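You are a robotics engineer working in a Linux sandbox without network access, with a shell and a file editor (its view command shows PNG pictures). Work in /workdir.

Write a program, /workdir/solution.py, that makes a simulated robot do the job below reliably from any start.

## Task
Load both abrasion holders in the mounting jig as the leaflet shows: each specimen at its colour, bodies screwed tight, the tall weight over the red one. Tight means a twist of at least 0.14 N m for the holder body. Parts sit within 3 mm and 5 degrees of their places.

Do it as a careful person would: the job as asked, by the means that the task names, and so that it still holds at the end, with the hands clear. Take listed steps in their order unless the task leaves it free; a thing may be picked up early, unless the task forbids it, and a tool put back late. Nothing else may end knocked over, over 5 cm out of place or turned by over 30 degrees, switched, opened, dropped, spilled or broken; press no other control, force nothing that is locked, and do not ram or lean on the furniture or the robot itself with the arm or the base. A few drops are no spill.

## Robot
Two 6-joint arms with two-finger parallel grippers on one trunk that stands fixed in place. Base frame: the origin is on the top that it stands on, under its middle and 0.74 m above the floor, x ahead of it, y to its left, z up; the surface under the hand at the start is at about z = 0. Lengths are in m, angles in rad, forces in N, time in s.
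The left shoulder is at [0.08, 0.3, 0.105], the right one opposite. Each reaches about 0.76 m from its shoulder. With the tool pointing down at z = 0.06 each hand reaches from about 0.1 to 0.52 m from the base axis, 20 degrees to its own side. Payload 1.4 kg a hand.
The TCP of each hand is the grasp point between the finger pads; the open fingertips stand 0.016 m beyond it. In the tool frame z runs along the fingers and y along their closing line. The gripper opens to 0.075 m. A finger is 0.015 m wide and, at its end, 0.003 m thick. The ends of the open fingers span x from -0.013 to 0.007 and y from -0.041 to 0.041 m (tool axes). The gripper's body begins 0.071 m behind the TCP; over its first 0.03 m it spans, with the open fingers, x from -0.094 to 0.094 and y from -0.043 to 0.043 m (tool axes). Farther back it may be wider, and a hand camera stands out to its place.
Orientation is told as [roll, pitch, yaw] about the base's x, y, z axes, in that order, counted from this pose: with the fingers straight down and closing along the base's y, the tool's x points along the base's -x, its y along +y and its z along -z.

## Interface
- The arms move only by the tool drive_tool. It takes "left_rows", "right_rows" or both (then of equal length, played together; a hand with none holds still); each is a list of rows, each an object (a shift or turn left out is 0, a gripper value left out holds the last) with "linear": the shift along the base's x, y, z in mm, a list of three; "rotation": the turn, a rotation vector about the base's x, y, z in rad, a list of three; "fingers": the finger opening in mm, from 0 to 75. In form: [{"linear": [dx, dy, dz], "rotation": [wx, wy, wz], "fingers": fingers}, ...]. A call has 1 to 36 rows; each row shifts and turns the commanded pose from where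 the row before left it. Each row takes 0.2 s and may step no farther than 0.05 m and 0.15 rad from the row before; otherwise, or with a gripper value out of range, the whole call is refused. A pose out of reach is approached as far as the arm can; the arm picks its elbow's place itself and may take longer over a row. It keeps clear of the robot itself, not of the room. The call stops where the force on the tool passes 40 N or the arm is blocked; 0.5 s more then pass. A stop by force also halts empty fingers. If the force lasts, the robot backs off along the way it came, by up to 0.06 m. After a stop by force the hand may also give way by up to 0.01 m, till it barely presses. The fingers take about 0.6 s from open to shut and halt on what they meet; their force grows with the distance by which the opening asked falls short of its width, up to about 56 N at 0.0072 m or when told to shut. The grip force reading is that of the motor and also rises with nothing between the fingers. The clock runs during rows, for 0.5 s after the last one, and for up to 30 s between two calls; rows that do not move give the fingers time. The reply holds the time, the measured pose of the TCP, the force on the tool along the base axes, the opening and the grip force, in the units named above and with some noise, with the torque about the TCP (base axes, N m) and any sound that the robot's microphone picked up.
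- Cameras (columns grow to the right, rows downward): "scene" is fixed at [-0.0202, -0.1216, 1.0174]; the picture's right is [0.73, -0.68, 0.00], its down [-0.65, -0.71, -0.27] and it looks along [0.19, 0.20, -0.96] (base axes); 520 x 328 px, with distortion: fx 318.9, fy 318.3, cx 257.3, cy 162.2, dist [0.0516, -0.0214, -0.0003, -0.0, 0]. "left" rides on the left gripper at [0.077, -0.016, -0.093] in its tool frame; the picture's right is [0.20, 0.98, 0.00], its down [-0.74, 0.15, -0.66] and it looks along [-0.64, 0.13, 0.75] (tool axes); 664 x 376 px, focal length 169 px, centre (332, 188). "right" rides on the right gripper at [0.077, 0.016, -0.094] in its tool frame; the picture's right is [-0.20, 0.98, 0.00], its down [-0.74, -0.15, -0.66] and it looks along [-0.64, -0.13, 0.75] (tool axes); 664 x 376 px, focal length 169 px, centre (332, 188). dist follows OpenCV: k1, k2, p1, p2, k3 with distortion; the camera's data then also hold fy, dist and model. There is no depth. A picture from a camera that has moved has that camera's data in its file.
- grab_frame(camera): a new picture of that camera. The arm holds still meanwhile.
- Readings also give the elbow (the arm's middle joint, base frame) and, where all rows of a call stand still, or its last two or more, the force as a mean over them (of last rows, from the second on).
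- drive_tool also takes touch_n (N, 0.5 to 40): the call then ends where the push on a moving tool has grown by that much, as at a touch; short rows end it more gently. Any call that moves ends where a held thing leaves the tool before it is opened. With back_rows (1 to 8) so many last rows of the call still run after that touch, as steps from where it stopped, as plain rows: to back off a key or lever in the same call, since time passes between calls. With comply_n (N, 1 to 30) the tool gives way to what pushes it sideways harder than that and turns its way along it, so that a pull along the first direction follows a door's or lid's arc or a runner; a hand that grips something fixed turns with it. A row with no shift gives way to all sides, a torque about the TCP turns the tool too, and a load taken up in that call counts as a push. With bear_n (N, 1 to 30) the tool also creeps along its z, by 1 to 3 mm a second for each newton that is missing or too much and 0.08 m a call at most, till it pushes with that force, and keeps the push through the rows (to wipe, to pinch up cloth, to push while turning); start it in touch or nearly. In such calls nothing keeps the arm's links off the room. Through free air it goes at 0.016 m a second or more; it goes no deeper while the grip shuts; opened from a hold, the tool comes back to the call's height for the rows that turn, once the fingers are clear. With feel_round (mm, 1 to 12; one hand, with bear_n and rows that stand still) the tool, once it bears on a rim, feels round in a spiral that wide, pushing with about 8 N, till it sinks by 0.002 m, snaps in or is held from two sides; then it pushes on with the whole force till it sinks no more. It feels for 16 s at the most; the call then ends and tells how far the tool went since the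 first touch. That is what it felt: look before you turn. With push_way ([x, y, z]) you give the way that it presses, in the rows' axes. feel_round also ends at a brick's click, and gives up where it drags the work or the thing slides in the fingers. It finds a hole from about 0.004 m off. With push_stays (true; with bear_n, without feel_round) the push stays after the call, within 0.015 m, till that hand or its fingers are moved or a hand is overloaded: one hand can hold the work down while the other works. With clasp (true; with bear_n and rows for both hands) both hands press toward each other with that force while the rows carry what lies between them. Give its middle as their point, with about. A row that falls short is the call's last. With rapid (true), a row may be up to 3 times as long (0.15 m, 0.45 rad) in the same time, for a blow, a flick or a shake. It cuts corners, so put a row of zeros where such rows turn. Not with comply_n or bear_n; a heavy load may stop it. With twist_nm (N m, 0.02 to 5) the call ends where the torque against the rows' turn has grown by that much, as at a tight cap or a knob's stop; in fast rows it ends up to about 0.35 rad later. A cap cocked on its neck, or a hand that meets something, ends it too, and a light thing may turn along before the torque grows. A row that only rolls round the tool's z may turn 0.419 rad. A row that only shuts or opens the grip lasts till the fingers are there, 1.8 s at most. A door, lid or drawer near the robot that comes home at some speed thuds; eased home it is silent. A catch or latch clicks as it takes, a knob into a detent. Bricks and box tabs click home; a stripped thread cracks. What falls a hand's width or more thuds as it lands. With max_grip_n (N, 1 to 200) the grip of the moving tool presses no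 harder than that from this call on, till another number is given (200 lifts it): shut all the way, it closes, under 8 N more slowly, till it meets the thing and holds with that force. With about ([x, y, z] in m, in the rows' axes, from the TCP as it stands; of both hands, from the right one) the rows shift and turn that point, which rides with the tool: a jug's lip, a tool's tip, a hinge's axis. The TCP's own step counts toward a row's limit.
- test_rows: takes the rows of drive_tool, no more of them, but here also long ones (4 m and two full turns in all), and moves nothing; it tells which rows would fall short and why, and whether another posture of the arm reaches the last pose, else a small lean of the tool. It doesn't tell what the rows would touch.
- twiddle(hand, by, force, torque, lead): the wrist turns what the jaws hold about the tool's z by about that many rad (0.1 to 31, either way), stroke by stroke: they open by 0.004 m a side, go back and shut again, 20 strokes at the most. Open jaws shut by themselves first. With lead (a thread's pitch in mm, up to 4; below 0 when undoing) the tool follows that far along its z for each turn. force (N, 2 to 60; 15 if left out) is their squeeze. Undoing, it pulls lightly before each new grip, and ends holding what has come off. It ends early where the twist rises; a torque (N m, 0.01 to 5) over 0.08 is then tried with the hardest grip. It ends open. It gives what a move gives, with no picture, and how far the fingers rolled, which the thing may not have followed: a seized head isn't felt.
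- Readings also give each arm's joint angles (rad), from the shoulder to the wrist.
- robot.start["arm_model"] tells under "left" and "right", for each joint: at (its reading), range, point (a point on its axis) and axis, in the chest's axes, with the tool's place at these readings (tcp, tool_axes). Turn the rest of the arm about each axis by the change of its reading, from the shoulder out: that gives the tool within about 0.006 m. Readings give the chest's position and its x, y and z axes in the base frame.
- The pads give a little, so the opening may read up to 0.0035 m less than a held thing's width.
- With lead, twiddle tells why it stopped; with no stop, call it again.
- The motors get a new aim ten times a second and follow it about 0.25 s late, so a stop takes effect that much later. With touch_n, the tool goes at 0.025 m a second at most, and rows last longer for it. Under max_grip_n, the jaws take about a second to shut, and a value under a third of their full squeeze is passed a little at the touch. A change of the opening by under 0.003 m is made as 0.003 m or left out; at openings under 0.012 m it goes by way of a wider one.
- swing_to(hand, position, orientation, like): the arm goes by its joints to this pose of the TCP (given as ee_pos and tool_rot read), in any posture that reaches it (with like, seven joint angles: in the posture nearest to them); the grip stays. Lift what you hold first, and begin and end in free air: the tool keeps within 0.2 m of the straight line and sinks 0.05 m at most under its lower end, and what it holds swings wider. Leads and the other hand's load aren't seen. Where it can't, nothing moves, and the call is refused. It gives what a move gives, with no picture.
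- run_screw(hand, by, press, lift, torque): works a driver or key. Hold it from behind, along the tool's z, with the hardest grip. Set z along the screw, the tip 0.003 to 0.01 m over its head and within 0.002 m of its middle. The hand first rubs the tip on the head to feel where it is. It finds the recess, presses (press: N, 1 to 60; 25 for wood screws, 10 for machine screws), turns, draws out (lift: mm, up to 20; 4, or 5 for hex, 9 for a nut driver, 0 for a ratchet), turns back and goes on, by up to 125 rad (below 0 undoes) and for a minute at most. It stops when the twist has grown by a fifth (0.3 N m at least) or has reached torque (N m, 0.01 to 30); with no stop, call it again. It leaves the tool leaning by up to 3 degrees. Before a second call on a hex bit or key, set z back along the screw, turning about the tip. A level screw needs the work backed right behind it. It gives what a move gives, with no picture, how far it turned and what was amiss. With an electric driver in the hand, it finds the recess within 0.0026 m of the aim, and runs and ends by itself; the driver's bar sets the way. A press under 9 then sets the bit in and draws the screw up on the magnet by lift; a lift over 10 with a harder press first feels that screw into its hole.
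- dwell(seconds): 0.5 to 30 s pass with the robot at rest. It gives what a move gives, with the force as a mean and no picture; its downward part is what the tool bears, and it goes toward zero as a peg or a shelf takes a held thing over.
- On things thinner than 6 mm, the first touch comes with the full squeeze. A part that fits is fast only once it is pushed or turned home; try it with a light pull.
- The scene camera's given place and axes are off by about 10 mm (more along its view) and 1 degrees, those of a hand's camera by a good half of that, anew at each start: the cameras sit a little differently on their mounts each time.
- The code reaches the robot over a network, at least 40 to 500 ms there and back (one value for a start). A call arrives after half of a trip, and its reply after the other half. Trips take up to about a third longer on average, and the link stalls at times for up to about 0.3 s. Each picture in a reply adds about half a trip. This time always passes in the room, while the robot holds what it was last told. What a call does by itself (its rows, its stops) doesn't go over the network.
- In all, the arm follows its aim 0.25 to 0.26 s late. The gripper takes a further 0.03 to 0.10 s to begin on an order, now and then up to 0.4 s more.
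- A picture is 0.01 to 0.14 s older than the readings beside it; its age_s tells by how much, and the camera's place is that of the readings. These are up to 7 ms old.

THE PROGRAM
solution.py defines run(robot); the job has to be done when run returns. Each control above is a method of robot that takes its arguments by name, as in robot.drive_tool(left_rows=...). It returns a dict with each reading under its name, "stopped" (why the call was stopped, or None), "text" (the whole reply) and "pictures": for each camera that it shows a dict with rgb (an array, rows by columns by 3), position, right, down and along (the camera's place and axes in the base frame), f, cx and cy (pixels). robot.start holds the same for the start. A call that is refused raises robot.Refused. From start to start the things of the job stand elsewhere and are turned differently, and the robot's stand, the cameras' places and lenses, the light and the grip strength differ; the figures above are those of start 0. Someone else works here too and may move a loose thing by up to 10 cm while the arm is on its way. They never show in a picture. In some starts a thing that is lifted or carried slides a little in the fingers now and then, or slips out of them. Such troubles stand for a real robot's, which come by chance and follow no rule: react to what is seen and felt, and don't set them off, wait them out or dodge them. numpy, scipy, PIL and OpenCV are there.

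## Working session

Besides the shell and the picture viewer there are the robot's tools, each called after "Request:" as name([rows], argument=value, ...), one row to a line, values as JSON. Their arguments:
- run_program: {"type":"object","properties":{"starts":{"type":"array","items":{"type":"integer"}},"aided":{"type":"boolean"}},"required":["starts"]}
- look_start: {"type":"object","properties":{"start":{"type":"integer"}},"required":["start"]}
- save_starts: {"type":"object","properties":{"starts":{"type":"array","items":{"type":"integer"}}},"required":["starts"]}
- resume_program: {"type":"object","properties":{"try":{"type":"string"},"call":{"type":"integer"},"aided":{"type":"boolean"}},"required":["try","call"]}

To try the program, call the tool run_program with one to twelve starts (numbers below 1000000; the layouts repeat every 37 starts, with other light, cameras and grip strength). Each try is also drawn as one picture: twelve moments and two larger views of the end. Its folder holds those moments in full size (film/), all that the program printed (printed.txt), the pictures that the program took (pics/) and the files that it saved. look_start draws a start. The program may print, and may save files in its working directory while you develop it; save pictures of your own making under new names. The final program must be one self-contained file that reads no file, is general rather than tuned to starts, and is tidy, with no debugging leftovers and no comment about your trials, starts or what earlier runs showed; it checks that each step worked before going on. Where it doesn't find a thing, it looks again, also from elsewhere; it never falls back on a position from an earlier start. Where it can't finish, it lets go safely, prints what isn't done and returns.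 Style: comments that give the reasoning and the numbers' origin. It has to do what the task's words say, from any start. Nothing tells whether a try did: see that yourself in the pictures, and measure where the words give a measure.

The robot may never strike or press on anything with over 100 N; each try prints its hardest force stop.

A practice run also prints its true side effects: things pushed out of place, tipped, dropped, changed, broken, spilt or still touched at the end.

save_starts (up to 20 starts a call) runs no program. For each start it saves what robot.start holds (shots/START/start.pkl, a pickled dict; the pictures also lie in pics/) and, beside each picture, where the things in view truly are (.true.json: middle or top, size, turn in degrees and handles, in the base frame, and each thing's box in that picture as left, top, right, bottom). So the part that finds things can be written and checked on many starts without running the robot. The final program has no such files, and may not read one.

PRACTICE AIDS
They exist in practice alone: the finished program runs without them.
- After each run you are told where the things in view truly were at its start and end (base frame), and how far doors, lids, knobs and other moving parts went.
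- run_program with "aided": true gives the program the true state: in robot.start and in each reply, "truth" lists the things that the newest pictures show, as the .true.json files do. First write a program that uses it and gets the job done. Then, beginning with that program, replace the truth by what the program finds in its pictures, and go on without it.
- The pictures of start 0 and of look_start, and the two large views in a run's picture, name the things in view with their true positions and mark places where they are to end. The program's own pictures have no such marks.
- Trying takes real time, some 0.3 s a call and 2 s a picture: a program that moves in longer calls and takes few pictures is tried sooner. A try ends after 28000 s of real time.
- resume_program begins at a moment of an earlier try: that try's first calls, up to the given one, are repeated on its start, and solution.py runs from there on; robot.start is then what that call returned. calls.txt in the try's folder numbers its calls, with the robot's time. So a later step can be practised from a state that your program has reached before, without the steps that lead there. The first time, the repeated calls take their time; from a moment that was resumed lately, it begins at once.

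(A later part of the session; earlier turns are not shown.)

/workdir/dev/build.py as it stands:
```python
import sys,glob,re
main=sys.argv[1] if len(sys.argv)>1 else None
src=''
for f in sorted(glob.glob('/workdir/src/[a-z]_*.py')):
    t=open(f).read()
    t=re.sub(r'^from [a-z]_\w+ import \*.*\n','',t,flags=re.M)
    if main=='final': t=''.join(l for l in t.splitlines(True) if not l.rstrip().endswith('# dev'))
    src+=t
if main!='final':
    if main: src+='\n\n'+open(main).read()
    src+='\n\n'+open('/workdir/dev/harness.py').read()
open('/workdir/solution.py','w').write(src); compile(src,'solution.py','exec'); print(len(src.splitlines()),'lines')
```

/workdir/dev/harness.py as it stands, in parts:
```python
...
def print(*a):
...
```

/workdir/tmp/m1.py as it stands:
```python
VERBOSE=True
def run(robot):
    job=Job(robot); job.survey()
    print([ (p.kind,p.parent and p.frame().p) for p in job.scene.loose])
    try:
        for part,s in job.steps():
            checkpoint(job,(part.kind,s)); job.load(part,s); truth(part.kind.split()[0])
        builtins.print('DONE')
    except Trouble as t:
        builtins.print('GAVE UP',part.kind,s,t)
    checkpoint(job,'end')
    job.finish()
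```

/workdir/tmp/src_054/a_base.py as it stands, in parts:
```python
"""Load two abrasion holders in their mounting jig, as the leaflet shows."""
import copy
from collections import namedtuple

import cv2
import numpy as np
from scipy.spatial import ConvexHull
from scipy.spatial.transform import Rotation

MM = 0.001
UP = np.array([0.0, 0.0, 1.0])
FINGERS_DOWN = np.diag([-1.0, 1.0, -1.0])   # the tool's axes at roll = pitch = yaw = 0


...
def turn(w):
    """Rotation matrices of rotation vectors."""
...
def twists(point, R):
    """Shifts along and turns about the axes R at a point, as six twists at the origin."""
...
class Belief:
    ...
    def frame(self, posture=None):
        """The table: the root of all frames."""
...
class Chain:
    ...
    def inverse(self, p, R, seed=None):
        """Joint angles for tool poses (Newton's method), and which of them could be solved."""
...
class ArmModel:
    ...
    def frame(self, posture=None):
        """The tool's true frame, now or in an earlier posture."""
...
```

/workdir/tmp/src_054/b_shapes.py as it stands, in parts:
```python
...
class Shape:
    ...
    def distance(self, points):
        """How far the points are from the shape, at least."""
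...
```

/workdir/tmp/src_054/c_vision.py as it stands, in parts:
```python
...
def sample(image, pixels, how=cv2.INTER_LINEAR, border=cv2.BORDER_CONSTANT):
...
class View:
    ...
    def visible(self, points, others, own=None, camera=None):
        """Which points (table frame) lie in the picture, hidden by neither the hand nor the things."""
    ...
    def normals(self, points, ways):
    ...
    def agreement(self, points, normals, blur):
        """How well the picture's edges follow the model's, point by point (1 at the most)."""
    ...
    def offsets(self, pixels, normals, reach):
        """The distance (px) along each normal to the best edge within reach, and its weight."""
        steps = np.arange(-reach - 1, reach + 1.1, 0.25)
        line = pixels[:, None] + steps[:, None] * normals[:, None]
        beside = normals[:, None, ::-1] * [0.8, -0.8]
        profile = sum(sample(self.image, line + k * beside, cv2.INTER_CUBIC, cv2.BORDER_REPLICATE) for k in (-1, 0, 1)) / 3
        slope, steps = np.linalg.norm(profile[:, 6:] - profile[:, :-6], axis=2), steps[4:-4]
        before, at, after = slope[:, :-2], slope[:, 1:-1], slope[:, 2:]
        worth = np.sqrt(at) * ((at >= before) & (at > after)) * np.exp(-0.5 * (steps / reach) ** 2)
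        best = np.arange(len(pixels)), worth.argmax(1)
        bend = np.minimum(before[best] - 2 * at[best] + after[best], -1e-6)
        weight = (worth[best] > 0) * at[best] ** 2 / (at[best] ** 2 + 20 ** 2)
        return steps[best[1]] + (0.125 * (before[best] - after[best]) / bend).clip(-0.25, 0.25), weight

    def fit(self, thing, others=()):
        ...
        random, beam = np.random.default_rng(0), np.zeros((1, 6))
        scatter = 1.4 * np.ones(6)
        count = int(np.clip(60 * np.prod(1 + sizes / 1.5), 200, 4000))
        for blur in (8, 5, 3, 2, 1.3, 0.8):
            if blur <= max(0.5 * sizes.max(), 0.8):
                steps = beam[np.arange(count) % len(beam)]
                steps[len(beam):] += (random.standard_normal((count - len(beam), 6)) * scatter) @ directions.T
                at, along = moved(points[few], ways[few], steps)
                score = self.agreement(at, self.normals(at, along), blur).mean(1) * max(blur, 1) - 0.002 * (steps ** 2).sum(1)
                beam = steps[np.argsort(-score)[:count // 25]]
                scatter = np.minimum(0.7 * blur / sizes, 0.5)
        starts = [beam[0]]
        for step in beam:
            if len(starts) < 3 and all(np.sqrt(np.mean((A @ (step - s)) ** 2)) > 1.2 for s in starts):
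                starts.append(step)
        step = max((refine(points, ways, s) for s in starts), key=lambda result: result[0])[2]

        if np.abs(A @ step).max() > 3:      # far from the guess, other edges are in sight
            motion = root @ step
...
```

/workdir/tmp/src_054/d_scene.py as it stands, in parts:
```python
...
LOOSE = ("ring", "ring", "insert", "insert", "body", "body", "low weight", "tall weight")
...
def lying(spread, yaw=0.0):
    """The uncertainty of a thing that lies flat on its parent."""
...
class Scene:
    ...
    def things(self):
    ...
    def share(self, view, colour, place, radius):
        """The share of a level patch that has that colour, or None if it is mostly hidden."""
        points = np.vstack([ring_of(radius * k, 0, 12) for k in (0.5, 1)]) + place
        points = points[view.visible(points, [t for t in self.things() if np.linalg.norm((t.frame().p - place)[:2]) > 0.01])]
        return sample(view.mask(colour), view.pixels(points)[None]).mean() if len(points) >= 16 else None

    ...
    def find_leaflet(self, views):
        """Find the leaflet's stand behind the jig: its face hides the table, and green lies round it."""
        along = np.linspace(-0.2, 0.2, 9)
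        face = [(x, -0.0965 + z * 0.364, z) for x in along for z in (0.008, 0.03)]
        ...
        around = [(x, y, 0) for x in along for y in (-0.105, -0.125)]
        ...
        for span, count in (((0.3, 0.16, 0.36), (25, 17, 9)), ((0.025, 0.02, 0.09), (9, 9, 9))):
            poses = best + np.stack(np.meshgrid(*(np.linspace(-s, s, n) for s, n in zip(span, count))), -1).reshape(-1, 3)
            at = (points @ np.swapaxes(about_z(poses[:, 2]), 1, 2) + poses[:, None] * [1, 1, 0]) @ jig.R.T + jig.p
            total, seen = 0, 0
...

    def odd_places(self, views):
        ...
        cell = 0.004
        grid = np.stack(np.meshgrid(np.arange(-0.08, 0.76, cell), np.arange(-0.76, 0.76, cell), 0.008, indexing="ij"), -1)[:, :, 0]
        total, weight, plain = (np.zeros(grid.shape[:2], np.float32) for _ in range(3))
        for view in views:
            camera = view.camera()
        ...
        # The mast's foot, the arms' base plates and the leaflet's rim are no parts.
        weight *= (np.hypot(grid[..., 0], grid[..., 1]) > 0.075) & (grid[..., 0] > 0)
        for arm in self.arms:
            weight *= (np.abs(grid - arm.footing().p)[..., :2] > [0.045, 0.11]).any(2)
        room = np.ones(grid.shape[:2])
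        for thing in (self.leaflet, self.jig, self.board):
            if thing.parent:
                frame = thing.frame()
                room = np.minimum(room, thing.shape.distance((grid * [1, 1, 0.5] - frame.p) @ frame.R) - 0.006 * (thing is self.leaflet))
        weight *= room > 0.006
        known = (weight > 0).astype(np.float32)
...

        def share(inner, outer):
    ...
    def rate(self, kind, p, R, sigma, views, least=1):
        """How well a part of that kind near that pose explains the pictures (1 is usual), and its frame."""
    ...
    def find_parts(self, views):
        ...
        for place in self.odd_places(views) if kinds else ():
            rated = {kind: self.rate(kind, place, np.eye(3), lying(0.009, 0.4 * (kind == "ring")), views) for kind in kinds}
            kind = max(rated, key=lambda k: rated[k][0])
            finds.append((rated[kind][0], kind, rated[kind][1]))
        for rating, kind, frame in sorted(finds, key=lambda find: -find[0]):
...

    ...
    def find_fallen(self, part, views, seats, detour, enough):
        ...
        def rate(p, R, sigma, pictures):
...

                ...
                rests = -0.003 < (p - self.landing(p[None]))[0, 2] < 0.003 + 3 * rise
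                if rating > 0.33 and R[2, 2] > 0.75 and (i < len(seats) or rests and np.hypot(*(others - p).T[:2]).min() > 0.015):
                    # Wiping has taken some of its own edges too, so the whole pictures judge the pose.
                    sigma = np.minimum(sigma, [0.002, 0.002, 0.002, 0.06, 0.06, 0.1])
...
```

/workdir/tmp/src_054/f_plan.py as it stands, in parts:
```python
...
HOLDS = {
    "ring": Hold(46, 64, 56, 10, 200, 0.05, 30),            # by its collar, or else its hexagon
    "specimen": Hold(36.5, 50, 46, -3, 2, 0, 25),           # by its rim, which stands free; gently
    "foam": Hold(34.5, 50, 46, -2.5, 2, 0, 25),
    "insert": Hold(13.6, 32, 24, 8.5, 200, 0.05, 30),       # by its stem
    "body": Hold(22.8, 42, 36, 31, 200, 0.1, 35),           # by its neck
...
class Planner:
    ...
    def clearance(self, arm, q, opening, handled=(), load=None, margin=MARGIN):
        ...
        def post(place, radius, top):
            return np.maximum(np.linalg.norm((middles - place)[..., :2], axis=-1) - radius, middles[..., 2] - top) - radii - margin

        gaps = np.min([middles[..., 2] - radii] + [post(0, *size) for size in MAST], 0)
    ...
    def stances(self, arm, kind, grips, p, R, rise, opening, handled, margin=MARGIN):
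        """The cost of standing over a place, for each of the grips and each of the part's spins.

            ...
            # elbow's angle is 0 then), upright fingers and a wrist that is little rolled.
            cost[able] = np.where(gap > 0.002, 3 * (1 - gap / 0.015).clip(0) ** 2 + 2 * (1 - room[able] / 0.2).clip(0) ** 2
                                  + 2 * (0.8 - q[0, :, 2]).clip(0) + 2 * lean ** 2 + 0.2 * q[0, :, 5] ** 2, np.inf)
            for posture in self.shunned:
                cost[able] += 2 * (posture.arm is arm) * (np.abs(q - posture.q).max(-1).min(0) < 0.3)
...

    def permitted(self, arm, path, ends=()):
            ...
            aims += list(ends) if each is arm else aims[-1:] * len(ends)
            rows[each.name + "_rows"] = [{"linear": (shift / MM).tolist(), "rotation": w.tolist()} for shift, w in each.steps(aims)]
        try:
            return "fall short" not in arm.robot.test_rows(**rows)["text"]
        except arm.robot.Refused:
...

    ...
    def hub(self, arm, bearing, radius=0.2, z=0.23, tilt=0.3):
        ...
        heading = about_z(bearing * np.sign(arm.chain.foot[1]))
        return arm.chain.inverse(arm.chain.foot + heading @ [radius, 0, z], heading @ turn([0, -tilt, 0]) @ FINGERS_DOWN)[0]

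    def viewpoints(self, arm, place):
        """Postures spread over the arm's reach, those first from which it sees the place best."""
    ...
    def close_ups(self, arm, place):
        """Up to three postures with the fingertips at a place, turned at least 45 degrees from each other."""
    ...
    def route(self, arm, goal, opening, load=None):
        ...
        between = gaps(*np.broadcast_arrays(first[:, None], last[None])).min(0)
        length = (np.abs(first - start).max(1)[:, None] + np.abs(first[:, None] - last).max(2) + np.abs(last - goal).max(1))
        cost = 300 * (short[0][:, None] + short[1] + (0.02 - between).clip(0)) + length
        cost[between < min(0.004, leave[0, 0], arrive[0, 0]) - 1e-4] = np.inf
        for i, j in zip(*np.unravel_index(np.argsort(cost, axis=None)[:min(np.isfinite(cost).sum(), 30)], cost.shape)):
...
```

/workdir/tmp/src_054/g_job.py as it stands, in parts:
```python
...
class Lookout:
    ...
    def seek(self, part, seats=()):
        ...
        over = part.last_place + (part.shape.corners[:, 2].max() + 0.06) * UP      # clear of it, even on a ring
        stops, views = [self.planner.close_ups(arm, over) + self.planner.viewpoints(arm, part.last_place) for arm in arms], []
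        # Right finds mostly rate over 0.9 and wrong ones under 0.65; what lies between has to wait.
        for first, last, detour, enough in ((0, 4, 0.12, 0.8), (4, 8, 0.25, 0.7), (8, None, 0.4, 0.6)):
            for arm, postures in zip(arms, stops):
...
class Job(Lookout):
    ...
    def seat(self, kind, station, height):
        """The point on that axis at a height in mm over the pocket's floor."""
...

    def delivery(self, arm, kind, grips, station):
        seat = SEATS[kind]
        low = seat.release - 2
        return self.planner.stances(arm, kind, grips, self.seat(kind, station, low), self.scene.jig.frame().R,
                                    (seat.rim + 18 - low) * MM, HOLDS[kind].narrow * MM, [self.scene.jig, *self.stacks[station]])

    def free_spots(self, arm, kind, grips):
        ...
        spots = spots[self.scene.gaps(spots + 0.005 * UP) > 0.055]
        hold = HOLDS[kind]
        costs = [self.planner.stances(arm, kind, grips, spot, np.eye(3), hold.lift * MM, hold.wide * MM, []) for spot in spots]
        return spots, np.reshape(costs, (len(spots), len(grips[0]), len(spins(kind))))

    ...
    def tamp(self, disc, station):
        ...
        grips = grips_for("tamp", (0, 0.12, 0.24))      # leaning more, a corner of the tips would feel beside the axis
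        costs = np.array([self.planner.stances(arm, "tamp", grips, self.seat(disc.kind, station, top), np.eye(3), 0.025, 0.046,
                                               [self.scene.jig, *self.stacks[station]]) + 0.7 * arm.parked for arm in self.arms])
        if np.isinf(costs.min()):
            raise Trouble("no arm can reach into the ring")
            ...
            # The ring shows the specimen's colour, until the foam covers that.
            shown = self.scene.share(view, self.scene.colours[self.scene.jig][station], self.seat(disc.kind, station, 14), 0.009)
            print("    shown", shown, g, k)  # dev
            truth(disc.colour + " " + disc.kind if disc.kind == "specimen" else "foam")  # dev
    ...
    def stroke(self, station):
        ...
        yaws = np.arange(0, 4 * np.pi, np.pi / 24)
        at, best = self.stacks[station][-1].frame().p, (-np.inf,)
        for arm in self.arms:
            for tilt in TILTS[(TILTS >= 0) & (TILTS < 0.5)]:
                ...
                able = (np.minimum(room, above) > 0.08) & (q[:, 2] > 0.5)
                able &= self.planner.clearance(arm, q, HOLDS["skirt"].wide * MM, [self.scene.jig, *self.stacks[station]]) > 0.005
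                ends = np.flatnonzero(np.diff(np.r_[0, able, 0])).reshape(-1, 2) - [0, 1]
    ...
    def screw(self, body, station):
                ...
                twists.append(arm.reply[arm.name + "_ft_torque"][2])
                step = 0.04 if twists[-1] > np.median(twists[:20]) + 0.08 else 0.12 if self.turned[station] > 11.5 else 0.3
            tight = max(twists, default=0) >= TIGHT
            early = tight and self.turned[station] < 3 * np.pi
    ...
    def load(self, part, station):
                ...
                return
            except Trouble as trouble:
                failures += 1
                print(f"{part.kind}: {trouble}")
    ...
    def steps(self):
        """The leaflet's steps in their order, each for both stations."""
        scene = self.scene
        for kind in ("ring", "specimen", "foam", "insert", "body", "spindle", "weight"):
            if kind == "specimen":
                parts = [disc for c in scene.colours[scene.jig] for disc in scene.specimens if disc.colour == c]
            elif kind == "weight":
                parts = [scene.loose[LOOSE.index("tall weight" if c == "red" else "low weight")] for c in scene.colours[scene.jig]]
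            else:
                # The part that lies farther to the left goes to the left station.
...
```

```bash
cd /workdir; cat > tmp/tidy.py <<'EOF'
def sub(f,a,b):
    p='/workdir/src/'+f; t=open(p).read(); assert t.count(a)==1,(f,a,t.count(a)); open(p,'w').write(t.replace(a,b))
sub('a_base.py','''"""Load two abrasion holders in their mounting jig, as the leaflet shows."""
''','''"""Load two abrasion holders in their mounting jig, as the leaflet shows.

The leaflet's order is: rings into the jig's pockets, specimens (each at its colour's label), foam
discs, inserts, bodies screwed tight, spindles, weights (the tall one over the red specimen).

The fits have about half a millimetre of play, but the hands lie millimetres and degrees from
their readings. So the edges of known shapes are fitted to the hand cameras' pictures, and one
Kalman filter learns from all fits both the arms' errors and the poses of the things. A held part
is lined up with its seat in the same picture, felt home, and checked before the next one follows.

Lengths are in m and angles in rad, unless a comment or a factor MM says otherwise.
"""
''')
sub('c_vision.py','''        profile = sum(sample(self.image, line + k * beside, cv2.INTER_CUBIC, cv2.BORDER_REPLICATE) for k in (-1, 0, 1)) / 3
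''','''        profile = np.mean([sample(self.image, line + k * beside, cv2.INTER_CUBIC, cv2.BORDER_REPLICATE)
                           for k in (-1, 0, 1)], 0)
''')
sub('c_vision.py','''                score = self.agreement(at, self.normals(at, along), blur).mean(1) * max(blur, 1) - 0.002 * (steps ** 2).sum(1)
                beam = steps[np.argsort(-score)[:count // 25]]
''','''                score = self.agreement(at, self.normals(at, along), blur).mean(1) * max(blur, 1)
                beam = steps[np.argsort(0.002 * (steps ** 2).sum(1) - score)[:count // 25]]
''')
sub('d_scene.py','''        points = points[view.visible(points, [t for t in self.things() if np.linalg.norm((t.frame().p - place)[:2]) > 0.01])]
''','''        others = [thing for thing in self.things() if np.linalg.norm((thing.frame().p - place)[:2]) > 0.01]
        points = points[view.visible(points, others)]
''')
sub('d_scene.py','''            poses = best + np.stack(np.meshgrid(*(np.linspace(-s, s, n) for s, n in zip(span, count))), -1).reshape(-1, 3)
''','''            changes = np.meshgrid(*(np.linspace(-s, s, n) for s, n in zip(span, count)))
            poses = best + np.stack(changes, -1).reshape(-1, 3)      # x, y and yaw in the jig's frame
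''')
sub('d_scene.py','''        grid = np.stack(np.meshgrid(np.arange(-0.08, 0.76, cell), np.arange(-0.76, 0.76, cell), 0.008, indexing="ij"), -1)[:, :, 0]
        total, weight, plain = (np.zeros(grid.shape[:2], np.float32) for _ in range(3))
''','''        x, y = np.meshgrid(np.arange(-0.08, 0.76, cell), np.arange(-0.76, 0.76, cell), indexing="ij")
        grid = np.dstack([x, y, np.full(x.shape, 0.008)])
        total, weight = np.zeros(x.shape, np.float32), np.zeros(x.shape, np.float32)
''')
sub('d_scene.py','''        weight *= (np.hypot(grid[..., 0], grid[..., 1]) > 0.075) & (grid[..., 0] > 0)
''','''        weight *= (np.hypot(x, y) > 0.075) & (x > 0)
''')
sub('d_scene.py','''        room = np.ones(grid.shape[:2])
''','''        room = np.ones(x.shape)
''')
sub('d_scene.py','''                room = np.minimum(room, thing.shape.distance((grid * [1, 1, 0.5] - frame.p) @ frame.R) - 0.006 * (thing is self.leaflet))
''','''                distance = thing.shape.distance((grid * [1, 1, 0.5] - frame.p) @ frame.R)
                room = np.minimum(room, distance - 0.006 * (thing is self.leaflet))
''')
sub('d_scene.py','''            rated = {kind: self.rate(kind, place, np.eye(3), lying(0.009, 0.4 * (kind == "ring")), views) for kind in kinds}
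''','''            rated = {kind: self.rate(kind, place, np.eye(3), lying(0.009, 0.4 * (kind == "ring")), views)
                     for kind in kinds}
''')
sub('d_scene.py','''                if rating > 0.33 and R[2, 2] > 0.75 and (i < len(seats) or rests and np.hypot(*(others - p).T[:2]).min() > 0.015):
''','''                alone = np.hypot(*(others - p).T[:2]).min() > 0.015
                if rating > 0.33 and R[2, 2] > 0.75 and (i < len(seats) or rests and alone):
''')
sub('f_plan.py','''            return np.maximum(np.linalg.norm((middles - place)[..., :2], axis=-1) - radius, middles[..., 2] - top) - radii - margin
''','''            beside = np.linalg.norm((middles - place)[..., :2], axis=-1) - radius
            return np.maximum(beside, middles[..., 2] - top) - radii - margin
''')
sub('f_plan.py','''            cost[able] = np.where(gap > 0.002, 3 * (1 - gap / 0.015).clip(0) ** 2 + 2 * (1 - room[able] / 0.2).clip(0) ** 2
                                  + 2 * (0.8 - q[0, :, 2]).clip(0) + 2 * lean ** 2 + 0.2 * q[0, :, 5] ** 2, np.inf)
''','''            awkward = (3 * (1 - gap / 0.015).clip(0) ** 2 + 2 * (1 - room[able] / 0.2).clip(0) ** 2
                       + 2 * (0.8 - q[0, :, 2]).clip(0) + 2 * lean ** 2 + 0.2 * q[0, :, 5] ** 2)
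            cost[able] = np.where(gap > 0.002, awkward, np.inf)
''')
sub('f_plan.py','''            rows[each.name + "_rows"] = [{"linear": (shift / MM).tolist(), "rotation": w.tolist()} for shift, w in each.steps(aims)]
''','''            rows[each.name + "_rows"] = [{"linear": (shift / MM).tolist(), "rotation": w.tolist()}
                                         for shift, w in each.steps(aims)]
''')
sub('f_plan.py','''        return arm.chain.inverse(arm.chain.foot + heading @ [radius, 0, z], heading @ turn([0, -tilt, 0]) @ FINGERS_DOWN)[0]
''','''        R = heading @ turn([0, -tilt, 0]) @ FINGERS_DOWN
        return arm.chain.inverse(arm.chain.foot + heading @ [radius, 0, z], R)[0]
''')
sub('f_plan.py','''        length = (np.abs(first - start).max(1)[:, None] + np.abs(first[:, None] - last).max(2) + np.abs(last - goal).max(1))
''','''        length = (np.abs(first - start).max(1)[:, None] + np.abs(first[:, None] - last).max(2)
                  + np.abs(last - goal).max(1))
''')
sub('g_job.py','''        stops, views = [self.planner.close_ups(arm, over) + self.planner.viewpoints(arm, part.last_place) for arm in arms], []
        # Right finds mostly rate over 0.9 and wrong ones under 0.65; what lies between has to wait.
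''','''        stops = [self.planner.close_ups(arm, over) + self.planner.viewpoints(arm, part.last_place) for arm in arms]
        views = []
        # The part itself rates about 1 and clutter up to 0.65; a find between these has to wait
        # until more pictures have shown nothing better.
''')
sub('g_job.py','''        low = seat.release - 2
        return self.planner.stances(arm, kind, grips, self.seat(kind, station, low), self.scene.jig.frame().R,
                                    (seat.rim + 18 - low) * MM, HOLDS[kind].narrow * MM, [self.scene.jig, *self.stacks[station]])
''','''        low, handled = seat.release - 2, [self.scene.jig, *self.stacks[station]]
        return self.planner.stances(arm, kind, grips, self.seat(kind, station, low), self.scene.jig.frame().R,
                                    (seat.rim + 18 - low) * MM, HOLDS[kind].narrow * MM, handled)
''')
sub('g_job.py','''    def delivery(self, arm, kind, grips, station):
''','''    def delivery(self, arm, kind, grips, station):
        """The costs of the stances from which a part in these grips can be brought to its seat."""
''')
sub('g_job.py','''        hold = HOLDS[kind]
        costs = [self.planner.stances(arm, kind, grips, spot, np.eye(3), hold.lift * MM, hold.wide * MM, []) for spot in spots]
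''','''        rise, opening = HOLDS[kind].lift * MM, HOLDS[kind].wide * MM
        costs = [self.planner.stances(arm, kind, grips, spot, np.eye(3), rise, opening, []) for spot in spots]
''')
sub('g_job.py','''        costs = np.array([self.planner.stances(arm, "tamp", grips, self.seat(disc.kind, station, top), np.eye(3), 0.025, 0.046,
                                               [self.scene.jig, *self.stacks[station]]) + 0.7 * arm.parked for arm in self.arms])
''','''        middle, handled = self.seat(disc.kind, station, top), [self.scene.jig, *self.stacks[station]]
        costs = np.array([self.planner.stances(arm, "tamp", grips, middle, np.eye(3), 0.025, 0.046, handled)
                          + 0.7 * arm.parked for arm in self.arms])
''')
sub('g_job.py','''            shown = self.scene.share(view, self.scene.colours[self.scene.jig][station], self.seat(disc.kind, station, 14), 0.009)
''','''            colour = self.scene.colours[self.scene.jig][station]
            shown = self.scene.share(view, colour, self.seat(disc.kind, station, 14), 0.009)
''')
sub('g_job.py','''        at, best = self.stacks[station][-1].frame().p, (-np.inf,)
''','''        at, handled = self.stacks[station][-1].frame().p, [self.scene.jig, *self.stacks[station]]
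        best = (-np.inf,)
''')
sub('g_job.py','''HOLDS["skirt"].wide * MM, [self.scene.jig, *self.stacks[station]]) > 0.005''','''HOLDS["skirt"].wide * MM, handled) > 0.005''')
sub('g_job.py','''                step = 0.04 if twists[-1] > np.median(twists[:20]) + 0.08 else 0.12 if self.turned[station] > 11.5 else 0.3
''','''                rising = twists[-1] > np.median(twists[:20]) + 0.08
                step = 0.04 if rising else 0.12 if self.turned[station] > 11.5 else 0.3
''')
sub('g_job.py','''                parts = [scene.loose[LOOSE.index("tall weight" if c == "red" else "low weight")] for c in scene.colours[scene.jig]]
''','''                parts = [scene.loose[LOOSE.index("tall weight" if c == "red" else "low weight")] for c in labels]
''')
sub('g_job.py','''[disc for c in scene.colours[scene.jig] for disc''','''[disc for c in labels for disc''')
sub('g_job.py','''        scene = self.scene
        for kind in ("ring",''','''        scene, labels = self.scene, self.scene.colours[self.scene.jig]
        for kind in ("ring",''')
sub('g_job.py','''    except Trouble as trouble:
        print(f"Giving up''','''    except (Trouble, np.linalg.LinAlgError) as trouble:
        print(f"Giving up''')
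EOF
python tmp/tidy.py && python dev/build.py final && python dev/lint.py; python -c "
print([(s,s%37) for s in range(100,150)])"
```

```text
2128 lines
unused in frame ['posture']
never used run
0 lines > 120 []
[(100, 26), (101, 27), (102, 28), (103, 29), (104, 30), (105, 31), (106, 32), (107, 33), (108, 34), (109, 35), (110, 36), (111, 0), (112, 1), (113, 2), (114, 3), (115, 4), (116, 5), (117, 6), (118, 7), (119, 8), (120, 9), (121, 10), (122, 11), (123, 12), (124, 13), (125, 14), (126, 15), (127, 16), (128, 17), (129, 18), (130, 19), (131, 20), (132, 21), (133, 22), (134, 23), (135, 24), (136, 25), (137, 26), (138, 27), (139, 28), (140, 29), (141, 30), (142, 31), (143, 32), (144, 33), (145, 34), (146, 35), (147, 36), (148, 0), (149, 1)]
```

Request:
run_program(starts=[109,129,125,134,136,113], aided=false)

```text
start 109: the program ran to its end; ended at 1165 s after 730 calls; force stops 0; side effects: none; picture: runs/055_start109/film.png
truly, at the start (base frame, m): holder ring middle [0.277, 0.332, 0.008], turned -114.0 degrees; blue specimen disc middle [0.369, 0.462, 0.021], turned -77.0 degrees; foam disc middle [0.427, 0.475, 0.022], turned -77.0 degrees; holder insert middle [0.226, 0.045, 0.01], turned 117.0 degrees; holder spindle middle [0.395, 0.342, 0.058], turned -77.0 degrees; low loading weight middle [0.411, -0.036, 0.01], turned 52.0 degrees; holder ring middle [0.101, 0.137, 0.008], turned -164.0 degrees; red specimen disc middle [0.382, 0.403, 0.021], turned -77.0 degrees; foam disc middle [0.441, 0.416, 0.022], turned -77.0 degrees; holder insert middle [0.404, -0.242, 0.01], turned -38.0 degrees; holder spindle middle [0.454, 0.356, 0.058], turned -77.0 degrees; tall loading weight middle [0.527, -0.189, 0.016], turned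 -135.0 degrees; holder body middle [0.242, 0.166, 0.024], turned -157.0 degrees; holder body middle [0.428, 0.07, 0.024], turned -24.0 degrees; specimen board middle [0.411, 0.41, 0.017], turned -77.0 degrees; leaflet middle [0.629, 0.11, 0.133], turned -90.0 degrees
truly, at the end (base frame, m): holder ring middle [0.34, 0.165, 0.02], turned -152.0 degrees; holder spindle middle [0.34, 0.055, 0.094], turned -135.0 degrees; low loading weight middle [0.34, 0.165, 0.111], turned 53.0 degrees; holder ring middle [0.34, 0.055, 0.02], turned -152.0 degrees; holder spindle middle [0.34, 0.165, 0.094], turned -120.0 degrees; tall loading weight middle [0.34, 0.055, 0.116], turned -100.0 degrees; holder body middle [0.34, 0.165, 0.045], turned -148.0 degrees; holder body middle [0.34, 0.055, 0.045], turned -40.0 degrees; specimen board middle [0.411, 0.41, 0.017], turned -77.0 degrees
insert: things don't lie as they did
Both holders are loaded.

start 129: the program ran to its end; ended at 1297 s after 731 calls; force stops 0; side effects: none; picture: runs/055_start129/film.png
truly, at the start (base frame, m): holder ring middle [0.351, 0.461, 0.008], turned -88.0 degrees; blue specimen disc middle [0.357, 0.279, 0.021], turned -80.0 degrees; foam disc middle [0.416, 0.289, 0.022], turned -80.0 degrees; holder insert middle [0.248, -0.214, 0.01], turned 60.0 degrees; holder spindle middle [0.378, 0.159, 0.058], turned -80.0 degrees; low loading weight middle [0.468, -0.236, 0.01], turned 73.0 degrees; holder ring middle [0.233, 0.003, 0.008], turned 82.0 degrees; red specimen disc middle [0.368, 0.22, 0.021], turned -80.0 degrees; foam disc middle [0.427, 0.23, 0.022], turned -80.0 degrees; holder insert middle [0.392, -0.34, 0.01], turned 43.0 degrees; holder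 spindle middle [0.437, 0.169, 0.058], turned -80.0 degrees; tall loading weight middle [0.345, -0.264, 0.016], turned 81.0 degrees; holder body middle [0.433, -0.01, 0.024], turned -92.0 degrees; holder body middle [0.181, -0.081, 0.024], turned 18.0 degrees; specimen board middle [0.397, 0.225, 0.017], turned -80.0 degrees; leaflet middle [0.622, 0.018, 0.133], turned -91.0 degrees
truly, at the end (base frame, m): holder ring middle [0.34, 0.065, 0.02], turned -152.0 degrees; holder spindle middle [0.34, -0.045, 0.094], turned -105.0 degrees; low loading weight middle [0.34, 0.065, 0.111], turned 119.0 degrees; holder ring middle [0.34, -0.045, 0.02], turned 88.0 degrees; holder spindle middle [0.34, 0.065, 0.094], turned -98.0 degrees; tall loading weight middle [0.34, -0.045, 0.116], turned 117.0 degrees; holder body middle [0.34, 0.065, 0.045], turned -91.0 degrees; holder body middle [0.34, -0.045, 0.045], turned 14.0 degrees; specimen board middle [0.397, 0.225, 0.017], turned -80.0 degrees
Both holders are loaded.

start 125: the program ran to its end; ended at 1132 s after 740 calls; force stops 0; side effects: none; picture: runs/055_start125/film.png
truly, at the start (base frame, m): holder ring middle [0.198, 0.414, 0.008], turned 56.0 degrees; blue specimen disc middle [0.366, 0.309, 0.021], turned -119.0 degrees; foam disc middle [0.418, 0.28, 0.022], turned -119.0 degrees; holder insert middle [0.367, -0.301, 0.01], turned 152.0 degrees; holder spindle middle [0.307, 0.202, 0.058], turned -119.0 degrees; low loading weight middle [0.464, -0.233, 0.01], turned -147.0 degrees; holder ring middle [0.439, 0.069, 0.008], turned -106.0 degrees; red specimen disc middle [0.337, 0.256, 0.021], turned -119.0 degrees; foam disc middle [0.39, 0.227, 0.022], turned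 -119.0 degrees; holder spindle middle [0.36, 0.173, 0.058], turned -119.0 degrees; tall loading weight middle [0.615, -0.278, 0.016], turned 27.0 degrees; holder body middle [0.187, -0.028, 0.024], turned 177.0 degrees; holder body middle [0.455, -0.134, 0.024], turned 44.0 degrees; specimen board middle [0.363, 0.242, 0.017], turned -119.0 degrees; leaflet middle [0.621, -0.015, 0.133], turned -91.0 degrees
truly, at the end (base frame, m): holder ring middle [0.34, 0.065, 0.02], turned -32.0 degrees; holder spindle middle [0.34, 0.065, 0.094], turned -135.0 degrees; low loading weight middle [0.34, 0.065, 0.111], turned -109.0 degrees; holder ring middle [0.34, -0.045, 0.02], turned -152.0 degrees; holder spindle middle [0.34, -0.045, 0.094], turned -142.0 degrees; tall loading weight middle [0.339, -0.045, 0.116], turned -59.0 degrees; holder body middle [0.34, 0.065, 0.045], turned -154.0 degrees; holder body middle [0.34, -0.045, 0.045], turned 43.0 degrees; specimen board middle [0.363, 0.242, 0.017], turned -119.0 degrees
tall weight: things don't lie as they did
Both holders are loaded.

start 134: the program ran to its end; ended at 1102 s after 746 calls; force stops 0; side effects: none; picture: runs/055_start134/film.png
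truly, at the start (base frame, m): holder ring middle [0.443, 0.466, 0.008], turned -130.0 degrees; blue specimen disc middle [0.589, 0.382, 0.021], turned -144.0 degrees; foam disc middle [0.625, 0.334, 0.022], turned -144.0 degrees; holder insert middle [0.252, 0.02, 0.01], turned -100.0 degrees; holder spindle middle [0.491, 0.31, 0.058], turned -144.0 degrees; low loading weight middle [0.224, -0.063, 0.01], turned 128.0 degrees; holder ring middle [0.55, 0.098, 0.008], turned 7.0 degrees; red specimen disc middle [0.541, 0.347, 0.021], turned -144.0 degrees; foam disc middle [0.577, 0.298, 0.022], turned -144.0 degrees; holder insert middle [0.32, 0.215, 0.01], turned 164.0 degrees; holder spindle middle [0.527, 0.261, 0.058], turned -144.0 degrees; holder body middle [0.313, -0.246, 0.024], turned 49.0 degrees; holder body middle [0.122, -0.092, 0.024], turned -47.0 degrees; specimen board middle [0.559, 0.322, 0.017], turned -144.0 degrees; leaflet middle [0.593, -0.084, 0.133], turned -135.0 degrees
truly, at the end (base frame, m): holder ring middle [0.428, 0.159, 0.02], turned 163.0 degrees; holder spindle middle [0.428, 0.159, 0.094], turned -164.0 degrees; low loading weight middle [0.428, 0.159, 0.111], turned -170.0 degrees; holder ring middle [0.35, 0.081, 0.02], turned -17.0 degrees; holder spindle middle [0.35, 0.081, 0.094], turned 180.0 degrees; tall loading weight middle [0.35, 0.081, 0.116], turned 1.0 degrees; holder body middle [0.35, 0.081, 0.044], turned 18.0 degrees; holder body middle [0.428, 0.159, 0.045], turned 19.0 degrees
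low weight: the low weight isn't seen between the fingers
Both holders are loaded.

start 136: the program ran to its end; ended at 1511 s after 816 calls; force stops 0; side effects: none; picture: runs/055_start136/film.png
truly, at the start (base frame, m): holder ring middle [0.33, 0.357, 0.008], turned -98.0 degrees; blue specimen disc middle [0.595, 0.426, 0.021], turned -141.0 degrees; foam disc middle [0.633, 0.38, 0.022], turned -141.0 degrees; holder insert middle [0.196, -0.133, 0.01], turned -135.0 degrees; holder spindle middle [0.501, 0.349, 0.058], turned -141.0 degrees; low loading weight middle [0.363, -0.055, 0.01], turned -132.0 degrees; holder ring middle [0.386, 0.463, 0.008], turned -80.0 degrees; red specimen disc middle [0.549, 0.388, 0.021], turned -141.0 degrees; foam disc middle [0.587, 0.342, 0.022], turned -141.0 degrees; holder insert middle [0.102, -0.047, 0.01], turned -13.0 degrees; holder spindle middle [0.539, 0.302, 0.058], turned -141.0 degrees; tall loading weight middle [0.289, -0.016, 0.016], turned -105.0 degrees; holder body middle [0.237, -0.242, 0.024], turned -55.0 degrees; holder body middle [0.206, 0.115, 0.024], turned 152.0 degrees; leaflet middle [0.609, -0.041, 0.133], turned -137.0 degrees; specimen board middle [0.568, 0.365, 0.017], turned -141.0 degrees
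truly, at the end (base frame, m): holder ring middle [0.428, 0.159, 0.02], turned -137.0 degrees; holder spindle middle [0.428, 0.159, 0.094], turned -166.0 degrees; low loading weight middle [0.428, 0.159, 0.111], turned -117.0 degrees; holder ring middle [0.35, 0.081, 0.02], turned 163.0 degrees; holder spindle middle [0.35, 0.081, 0.094], turned 179.0 degrees; tall loading weight middle [0.35, 0.082, 0.116], turned -89.0 degrees; holder body middle [0.35, 0.081, 0.045], turned -2.0 degrees; holder body middle [0.428, 0.159, 0.045], turned -177.0 degrees
ring: the left arm was stopped: stopped in row 5 (left hand): the held thing left the tool; the commanded pose is now the measured one
low weight: the low weight isn't seen between the fingers
Both holders are loaded.

start 113: the simulator could not run this start; take another
```

```bash
cd /workdir; cp -r src tmp/src_055; cp solution.py tmp/solution_055.py; ls runs/055_start134 runs/055_start134/film; ls runs/055_start134/pics | wc -l
```

```text
runs/055_start134:
calls.txt
film
film.png
pics
printed.txt
solution.py

runs/055_start134/film:
00_0s.png
01_35s.png
02_75s.png
03_136s.png
04_189s.png
05_270s.png
06_371s.png
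07_515s.png
08_710s.png
09_838s.png
10_979s.png
11_1102s.png
362
```

View /workdir/runs/055_start134/film.png

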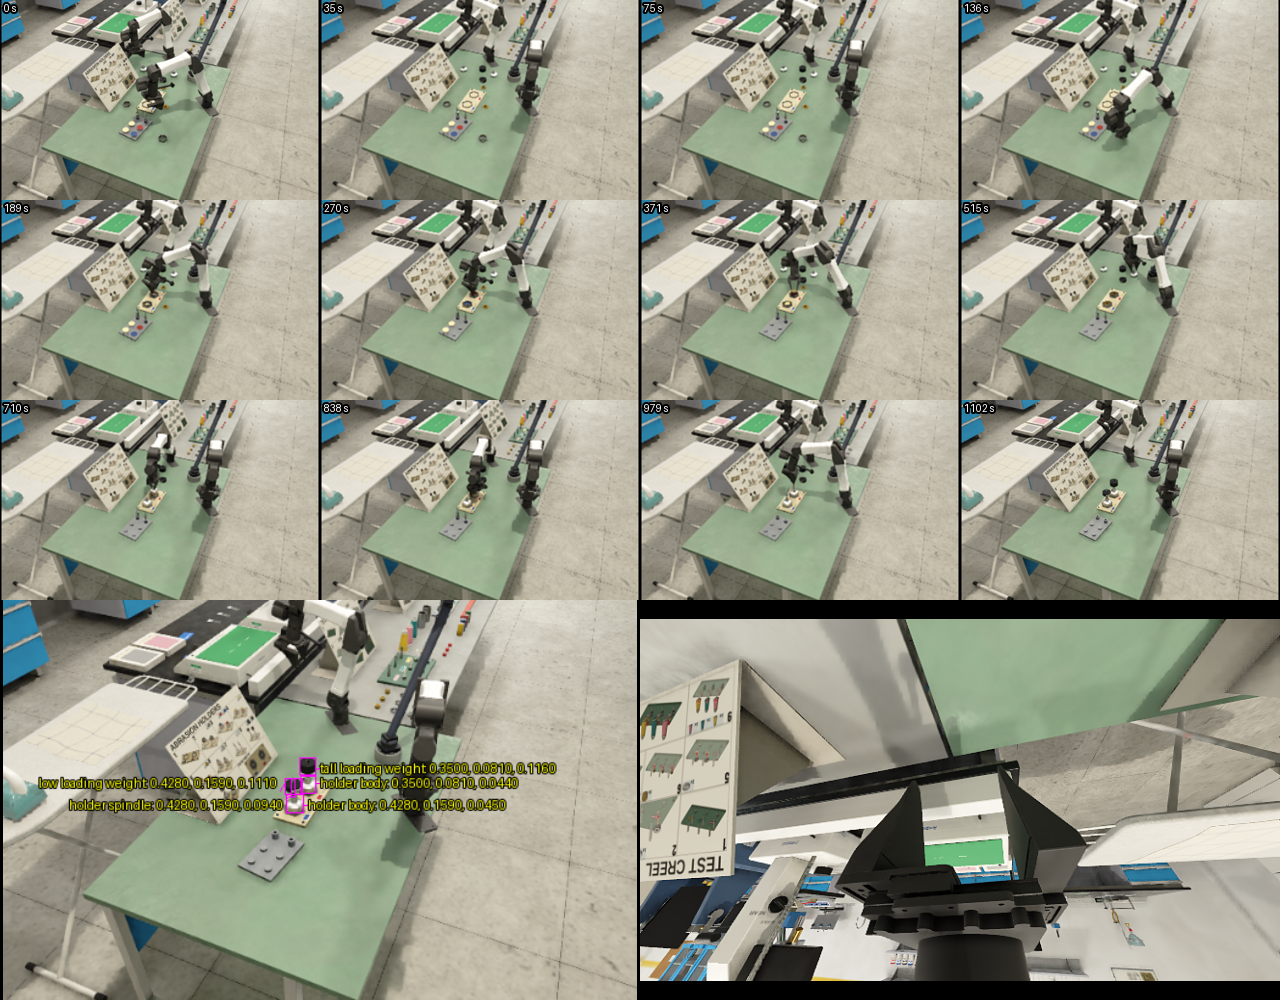

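```bash
cd /workdir; tail -110 runs/055_start134/calls.txt | awk '{printf "%s:%s:%s  ", $1,$2,substr($4,1,5)}'; echo; ls runs/055_start134/pics | tail -70 | grep png | tr '\n' ' '; cat tmp/show.py
```

```text
637:954.6:drive  638:956.0:drive  639:956.0:grab_  640:956.5:grab_  641:959.2:drive  642:960.6:drive  643:962.6:drive  644:962.7:grab_  645:964.1:test_  646:968.7:drive  647:968.8:grab_  648:970.4:drive  649:970.5:grab_  650:972.1:drive  651:973.5:drive  652:974.9:drive  653:976.3:drive  654:977.7:drive  655:979.1:drive  656:979.2:grab_  657:980.8:drive  658:980.9:grab_  659:982.4:drive  660:982.5:grab_  661:984.1:drive  662:985.5:drive  663:986.9:drive  664:988.3:drive  665:990.1:drive  666:991.7:drive  667:993.5:drive  668:995.1:drive  669:996.1:drive  670:997.7:drive  671:999.1:drive  672:999.2:grab_  673:1000.8:test_  674:1001.4:test_  675:1005.3:drive  676:1005.4:grab_  677:1007.8:drive  678:1007.9:grab_  679:1009.8:drive  680:1009.8:grab_  681:1011.5:drive  682:1012.9:drive  683:1013.0:grab_  684:1013.4:grab_  685:1016.5:drive  686:1017.9:drive  687:1019.9:drive  688:1019.9:grab_  689:1020.8:test_  690:1025.6:drive  691:1025.7:grab_  692:1027.7:drive  693:1027.8:grab_  694:1029.3:drive  695:1029.4:grab_  696:1030.6:drive  697:1032.6:drive  698:1033.4:swing  699:1034.0:test_  700:1036.2:drive  701:1036.3:grab_  702:1038.0:drive  703:1038.0:grab_  704:1039.6:drive  705:1041.0:drive  706:1041.1:grab_  707:1043.1:drive  708:1045.5:drive  709:1046.5:drive  710:1048.1:drive  711:1049.7:drive  712:1049.8:grab_  713:1051.4:test_  714:1052.1:test_  715:1058.5:drive  716:1058.6:grab_  717:1060.4:drive  718:1060.5:grab_  719:1062.2:drive  720:1062.3:grab_  721:1063.9:drive  722:1065.3:drive  723:1065.4:grab_  724:1067.0:drive  725:1067.2:grab_  726:1070.2:drive  727:1071.6:drive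  728:1073.8:drive  729:1073.9:grab_  730:1074.9:test_  731:1080.3:drive  732:1080.4:grab_  733:1082.0:drive  734:1082.1:grab_  735:1083.6:drive  736:1085.0:drive  737:1085.1:grab_  738:1087.1:drive  739:1088.7:drive  740:1091.1:drive  741:1092.1:drive  742:1094.1:drive  743:1095.7:drive  744:1095.8:grab_  745:1096.7:test_  746:1101.9:drive  
685_left.png 687_left.png 689_left.png 692_left.png 693_left.png 697_left.png 700_left.png 702_left.png 710_left.png 712_left.png 714_left.png 726_left.png 730_left.png 732_left.png 734_left.png 737_left.png 738_left.png 742_left.png 745_left.png 747_left.png 749_left.png 756_left.png 758_left.png 761_left.png 767_left.png 771_left.png 773_left.png 775_left.png 778_left.png 780_left.png 784_left.png 787_left.png 789_left.png 792_left.png 800_left.png import sys,numpy as np,cv2
from PIL import Image
sys.path.insert(0,'tmp')
from mont import mont
# usage: show.py out cols scale files...
ims=[]
for f in sys.argv[4:]:
    i=np.array(Image.open(f).convert('RGB'))
    if i.shape[1]==664: i=i[::-1,::-1].copy()
    cv2.putText(i,f.split('/')[-1][:-4],(5,15),0,0.5,(255,0,0),1)
    ims.append(i)
mont(ims,int(sys.argv[2]),sys.argv[1],float(sys.argv[3]))
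```

```bash
cd /workdir; d=runs/055_start134/pics; python tmp/show.py tmp/v.png 3 0.75 $d/742_left.png $d/745_left.png $d/747_left.png $d/749_left.png $d/756_left.png $d/758_left.png
```

```text
(no output)
```

View /workdir/tmp/v.png

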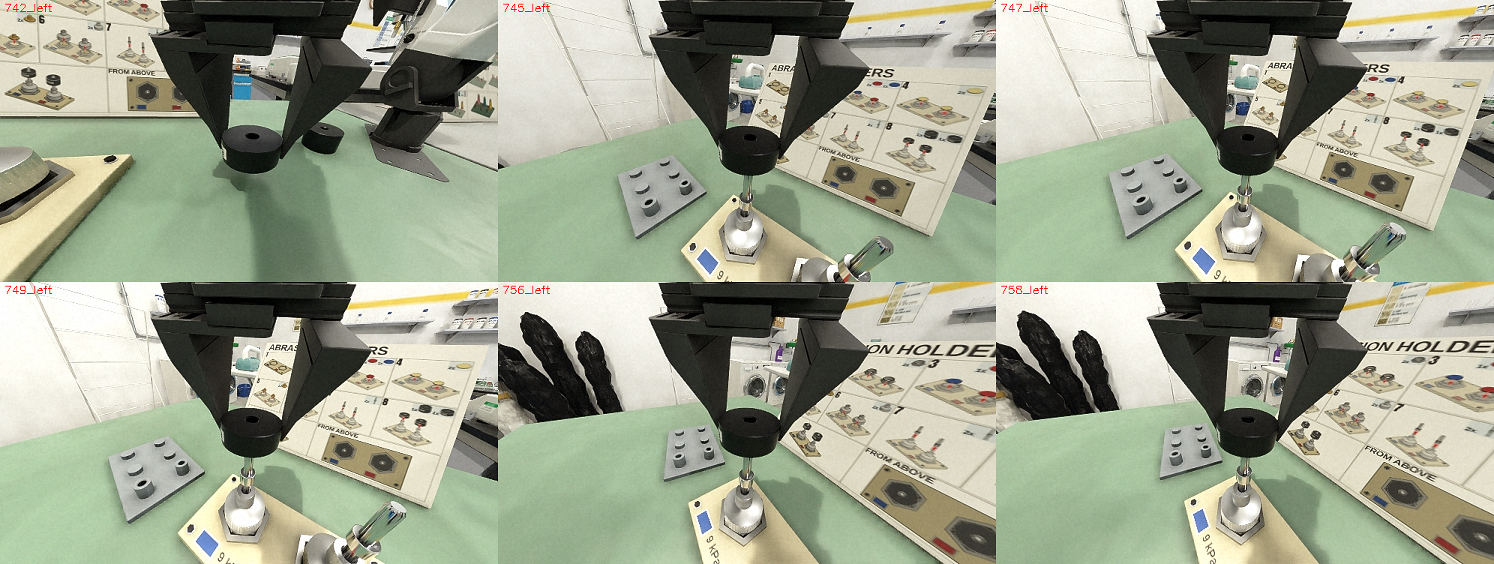

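```bash
cd /workdir; for d in runs/054_* runs/053_*; do echo "$d: $(awk '/gripped low weight/{f=1} f&&/fit low weight/{printf "%s/%s/%s ", $4,$5,$6} /placed low weight/{f=0}' $d/out.txt)  | tall: $(awk '/gripped tall weight/{f=1} f&&/fit tall weight/{printf "%s/%s/%s ", $4,$5,$6} /placed tall weight/{f=0}' $d/out.txt)"; done
```

```text
runs/054_start53: 0.91/64/1.3 0.93/64/1.9 0.92/64/1.0 0.88/64/0.8 0.92/64/0.5 1.12/69/1.3   | tall: 0.84/67/1.0 0.79/67/1.3 0.81/67/1.1 0.79/67/0.4 0.81/67/0.5 1.00/77/1.4 
runs/054_start54: 0.86/63/1.2 0.82/63/0.9 0.86/63/0.6 0.84/63/0.4 0.86/70/1.1   | tall: 0.82/67/1.2 0.82/67/0.8 0.82/67/0.5 0.85/67/0.4 0.98/78/1.4 
runs/054_start60: 0.96/64/0.8 0.78/63/1.0 0.79/62/0.7 0.79/62/0.6 0.95/69/1.1   | tall: 1.09/54/0.6 0.92/54/0.5 0.93/54/0.4 0.94/54/0.2 1.06/77/1.0 
runs/054_start62: 0.90/60/1.2 0.81/61/1.4 0.81/61/0.8 0.79/61/0.5 0.80/61/0.4 1.06/68/1.3   | tall: 0.92/67/0.9 0.90/66/0.6 0.85/66/0.8 0.88/66/0.5 0.87/66/0.4 0.95/78/1.6 
runs/054_start66: 0.67/56/1.6 0.88/54/1.1 0.88/54/0.5 0.89/54/0.4 0.98/69/1.8   | tall: 0.97/63/1.5 0.00/62/7.3 0.87/63/0.4 0.87/63/0.2 0.87/63/0.5 1.02/78/1.6 
runs/054_start88: 0.81/61/1.2 0.80/63/1.0 0.81/63/0.5 0.79/63/0.5 0.85/69/1.2   | tall: 1.03/50/1.0 0.99/51/0.5 0.97/51/0.7 0.94/51/0.5 0.96/51/0.3 1.00/51/0.4 1.12/47/1.3 
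runs/053_start44: 0.86/56/1.1 0.83/55/0.7 0.82/55/0.4 0.83/55/0.2 0.93/69/0.6   | tall: 0.89/65/1.1 0.93/67/0.6 0.86/67/0.3 0.86/67/0.3 1.01/78/1.8 
runs/053_start46: 0.77/62/1.2 0.86/60/1.4 0.85/60/1.6 0.86/60/1.2 1.03/70/1.1   | tall: 0.87/66/1.3 0.87/66/1.2 0.85/66/0.7 0.86/66/0.5 1.00/78/1.1 
runs/053_start50: 0.85/63/1.2 0.86/63/1.4 0.84/63/0.7 0.83/63/0.6 1.07/70/1.2   | tall: 0.93/64/1.3 0.90/64/0.4 0.85/64/0.2 0.83/64/0.3 0.85/64/0.3 1.06/78/2.0 
runs/053_start51: 0.87/60/1.2 0.85/63/0.9 0.86/63/0.5 0.87/63/0.3 0.87/63/0.2 0.86/68/0.9   | tall: 1.05/76/1.6 0.98/76/3.4 1.07/76/1.5 1.04/77/1.1 0.97/74/0.8 
runs/053_start74: 0.89/60/0.7 0.81/62/1.6 0.77/62/0.9 0.79/62/0.6 1.03/70/0.7   | tall: 0.84/68/1.4 0.80/67/0.6 0.81/66/0.7 0.80/66/0.4 0.99/77/0.7 
runs/053_start77: 0.74/61/2.0 0.69/63/0.8 0.71/63/0.4 0.71/63/0.2 0.69/63/0.2 0.93/70/1.0   | tall: 0.90/67/1.4 0.91/63/0.7 0.91/63/2.5 0.94/65/1.9 0.91/77/1.3 
```

```bash
cd /workdir; python dev/build.py tmp/m1.py
```

```text
2233 lines
```

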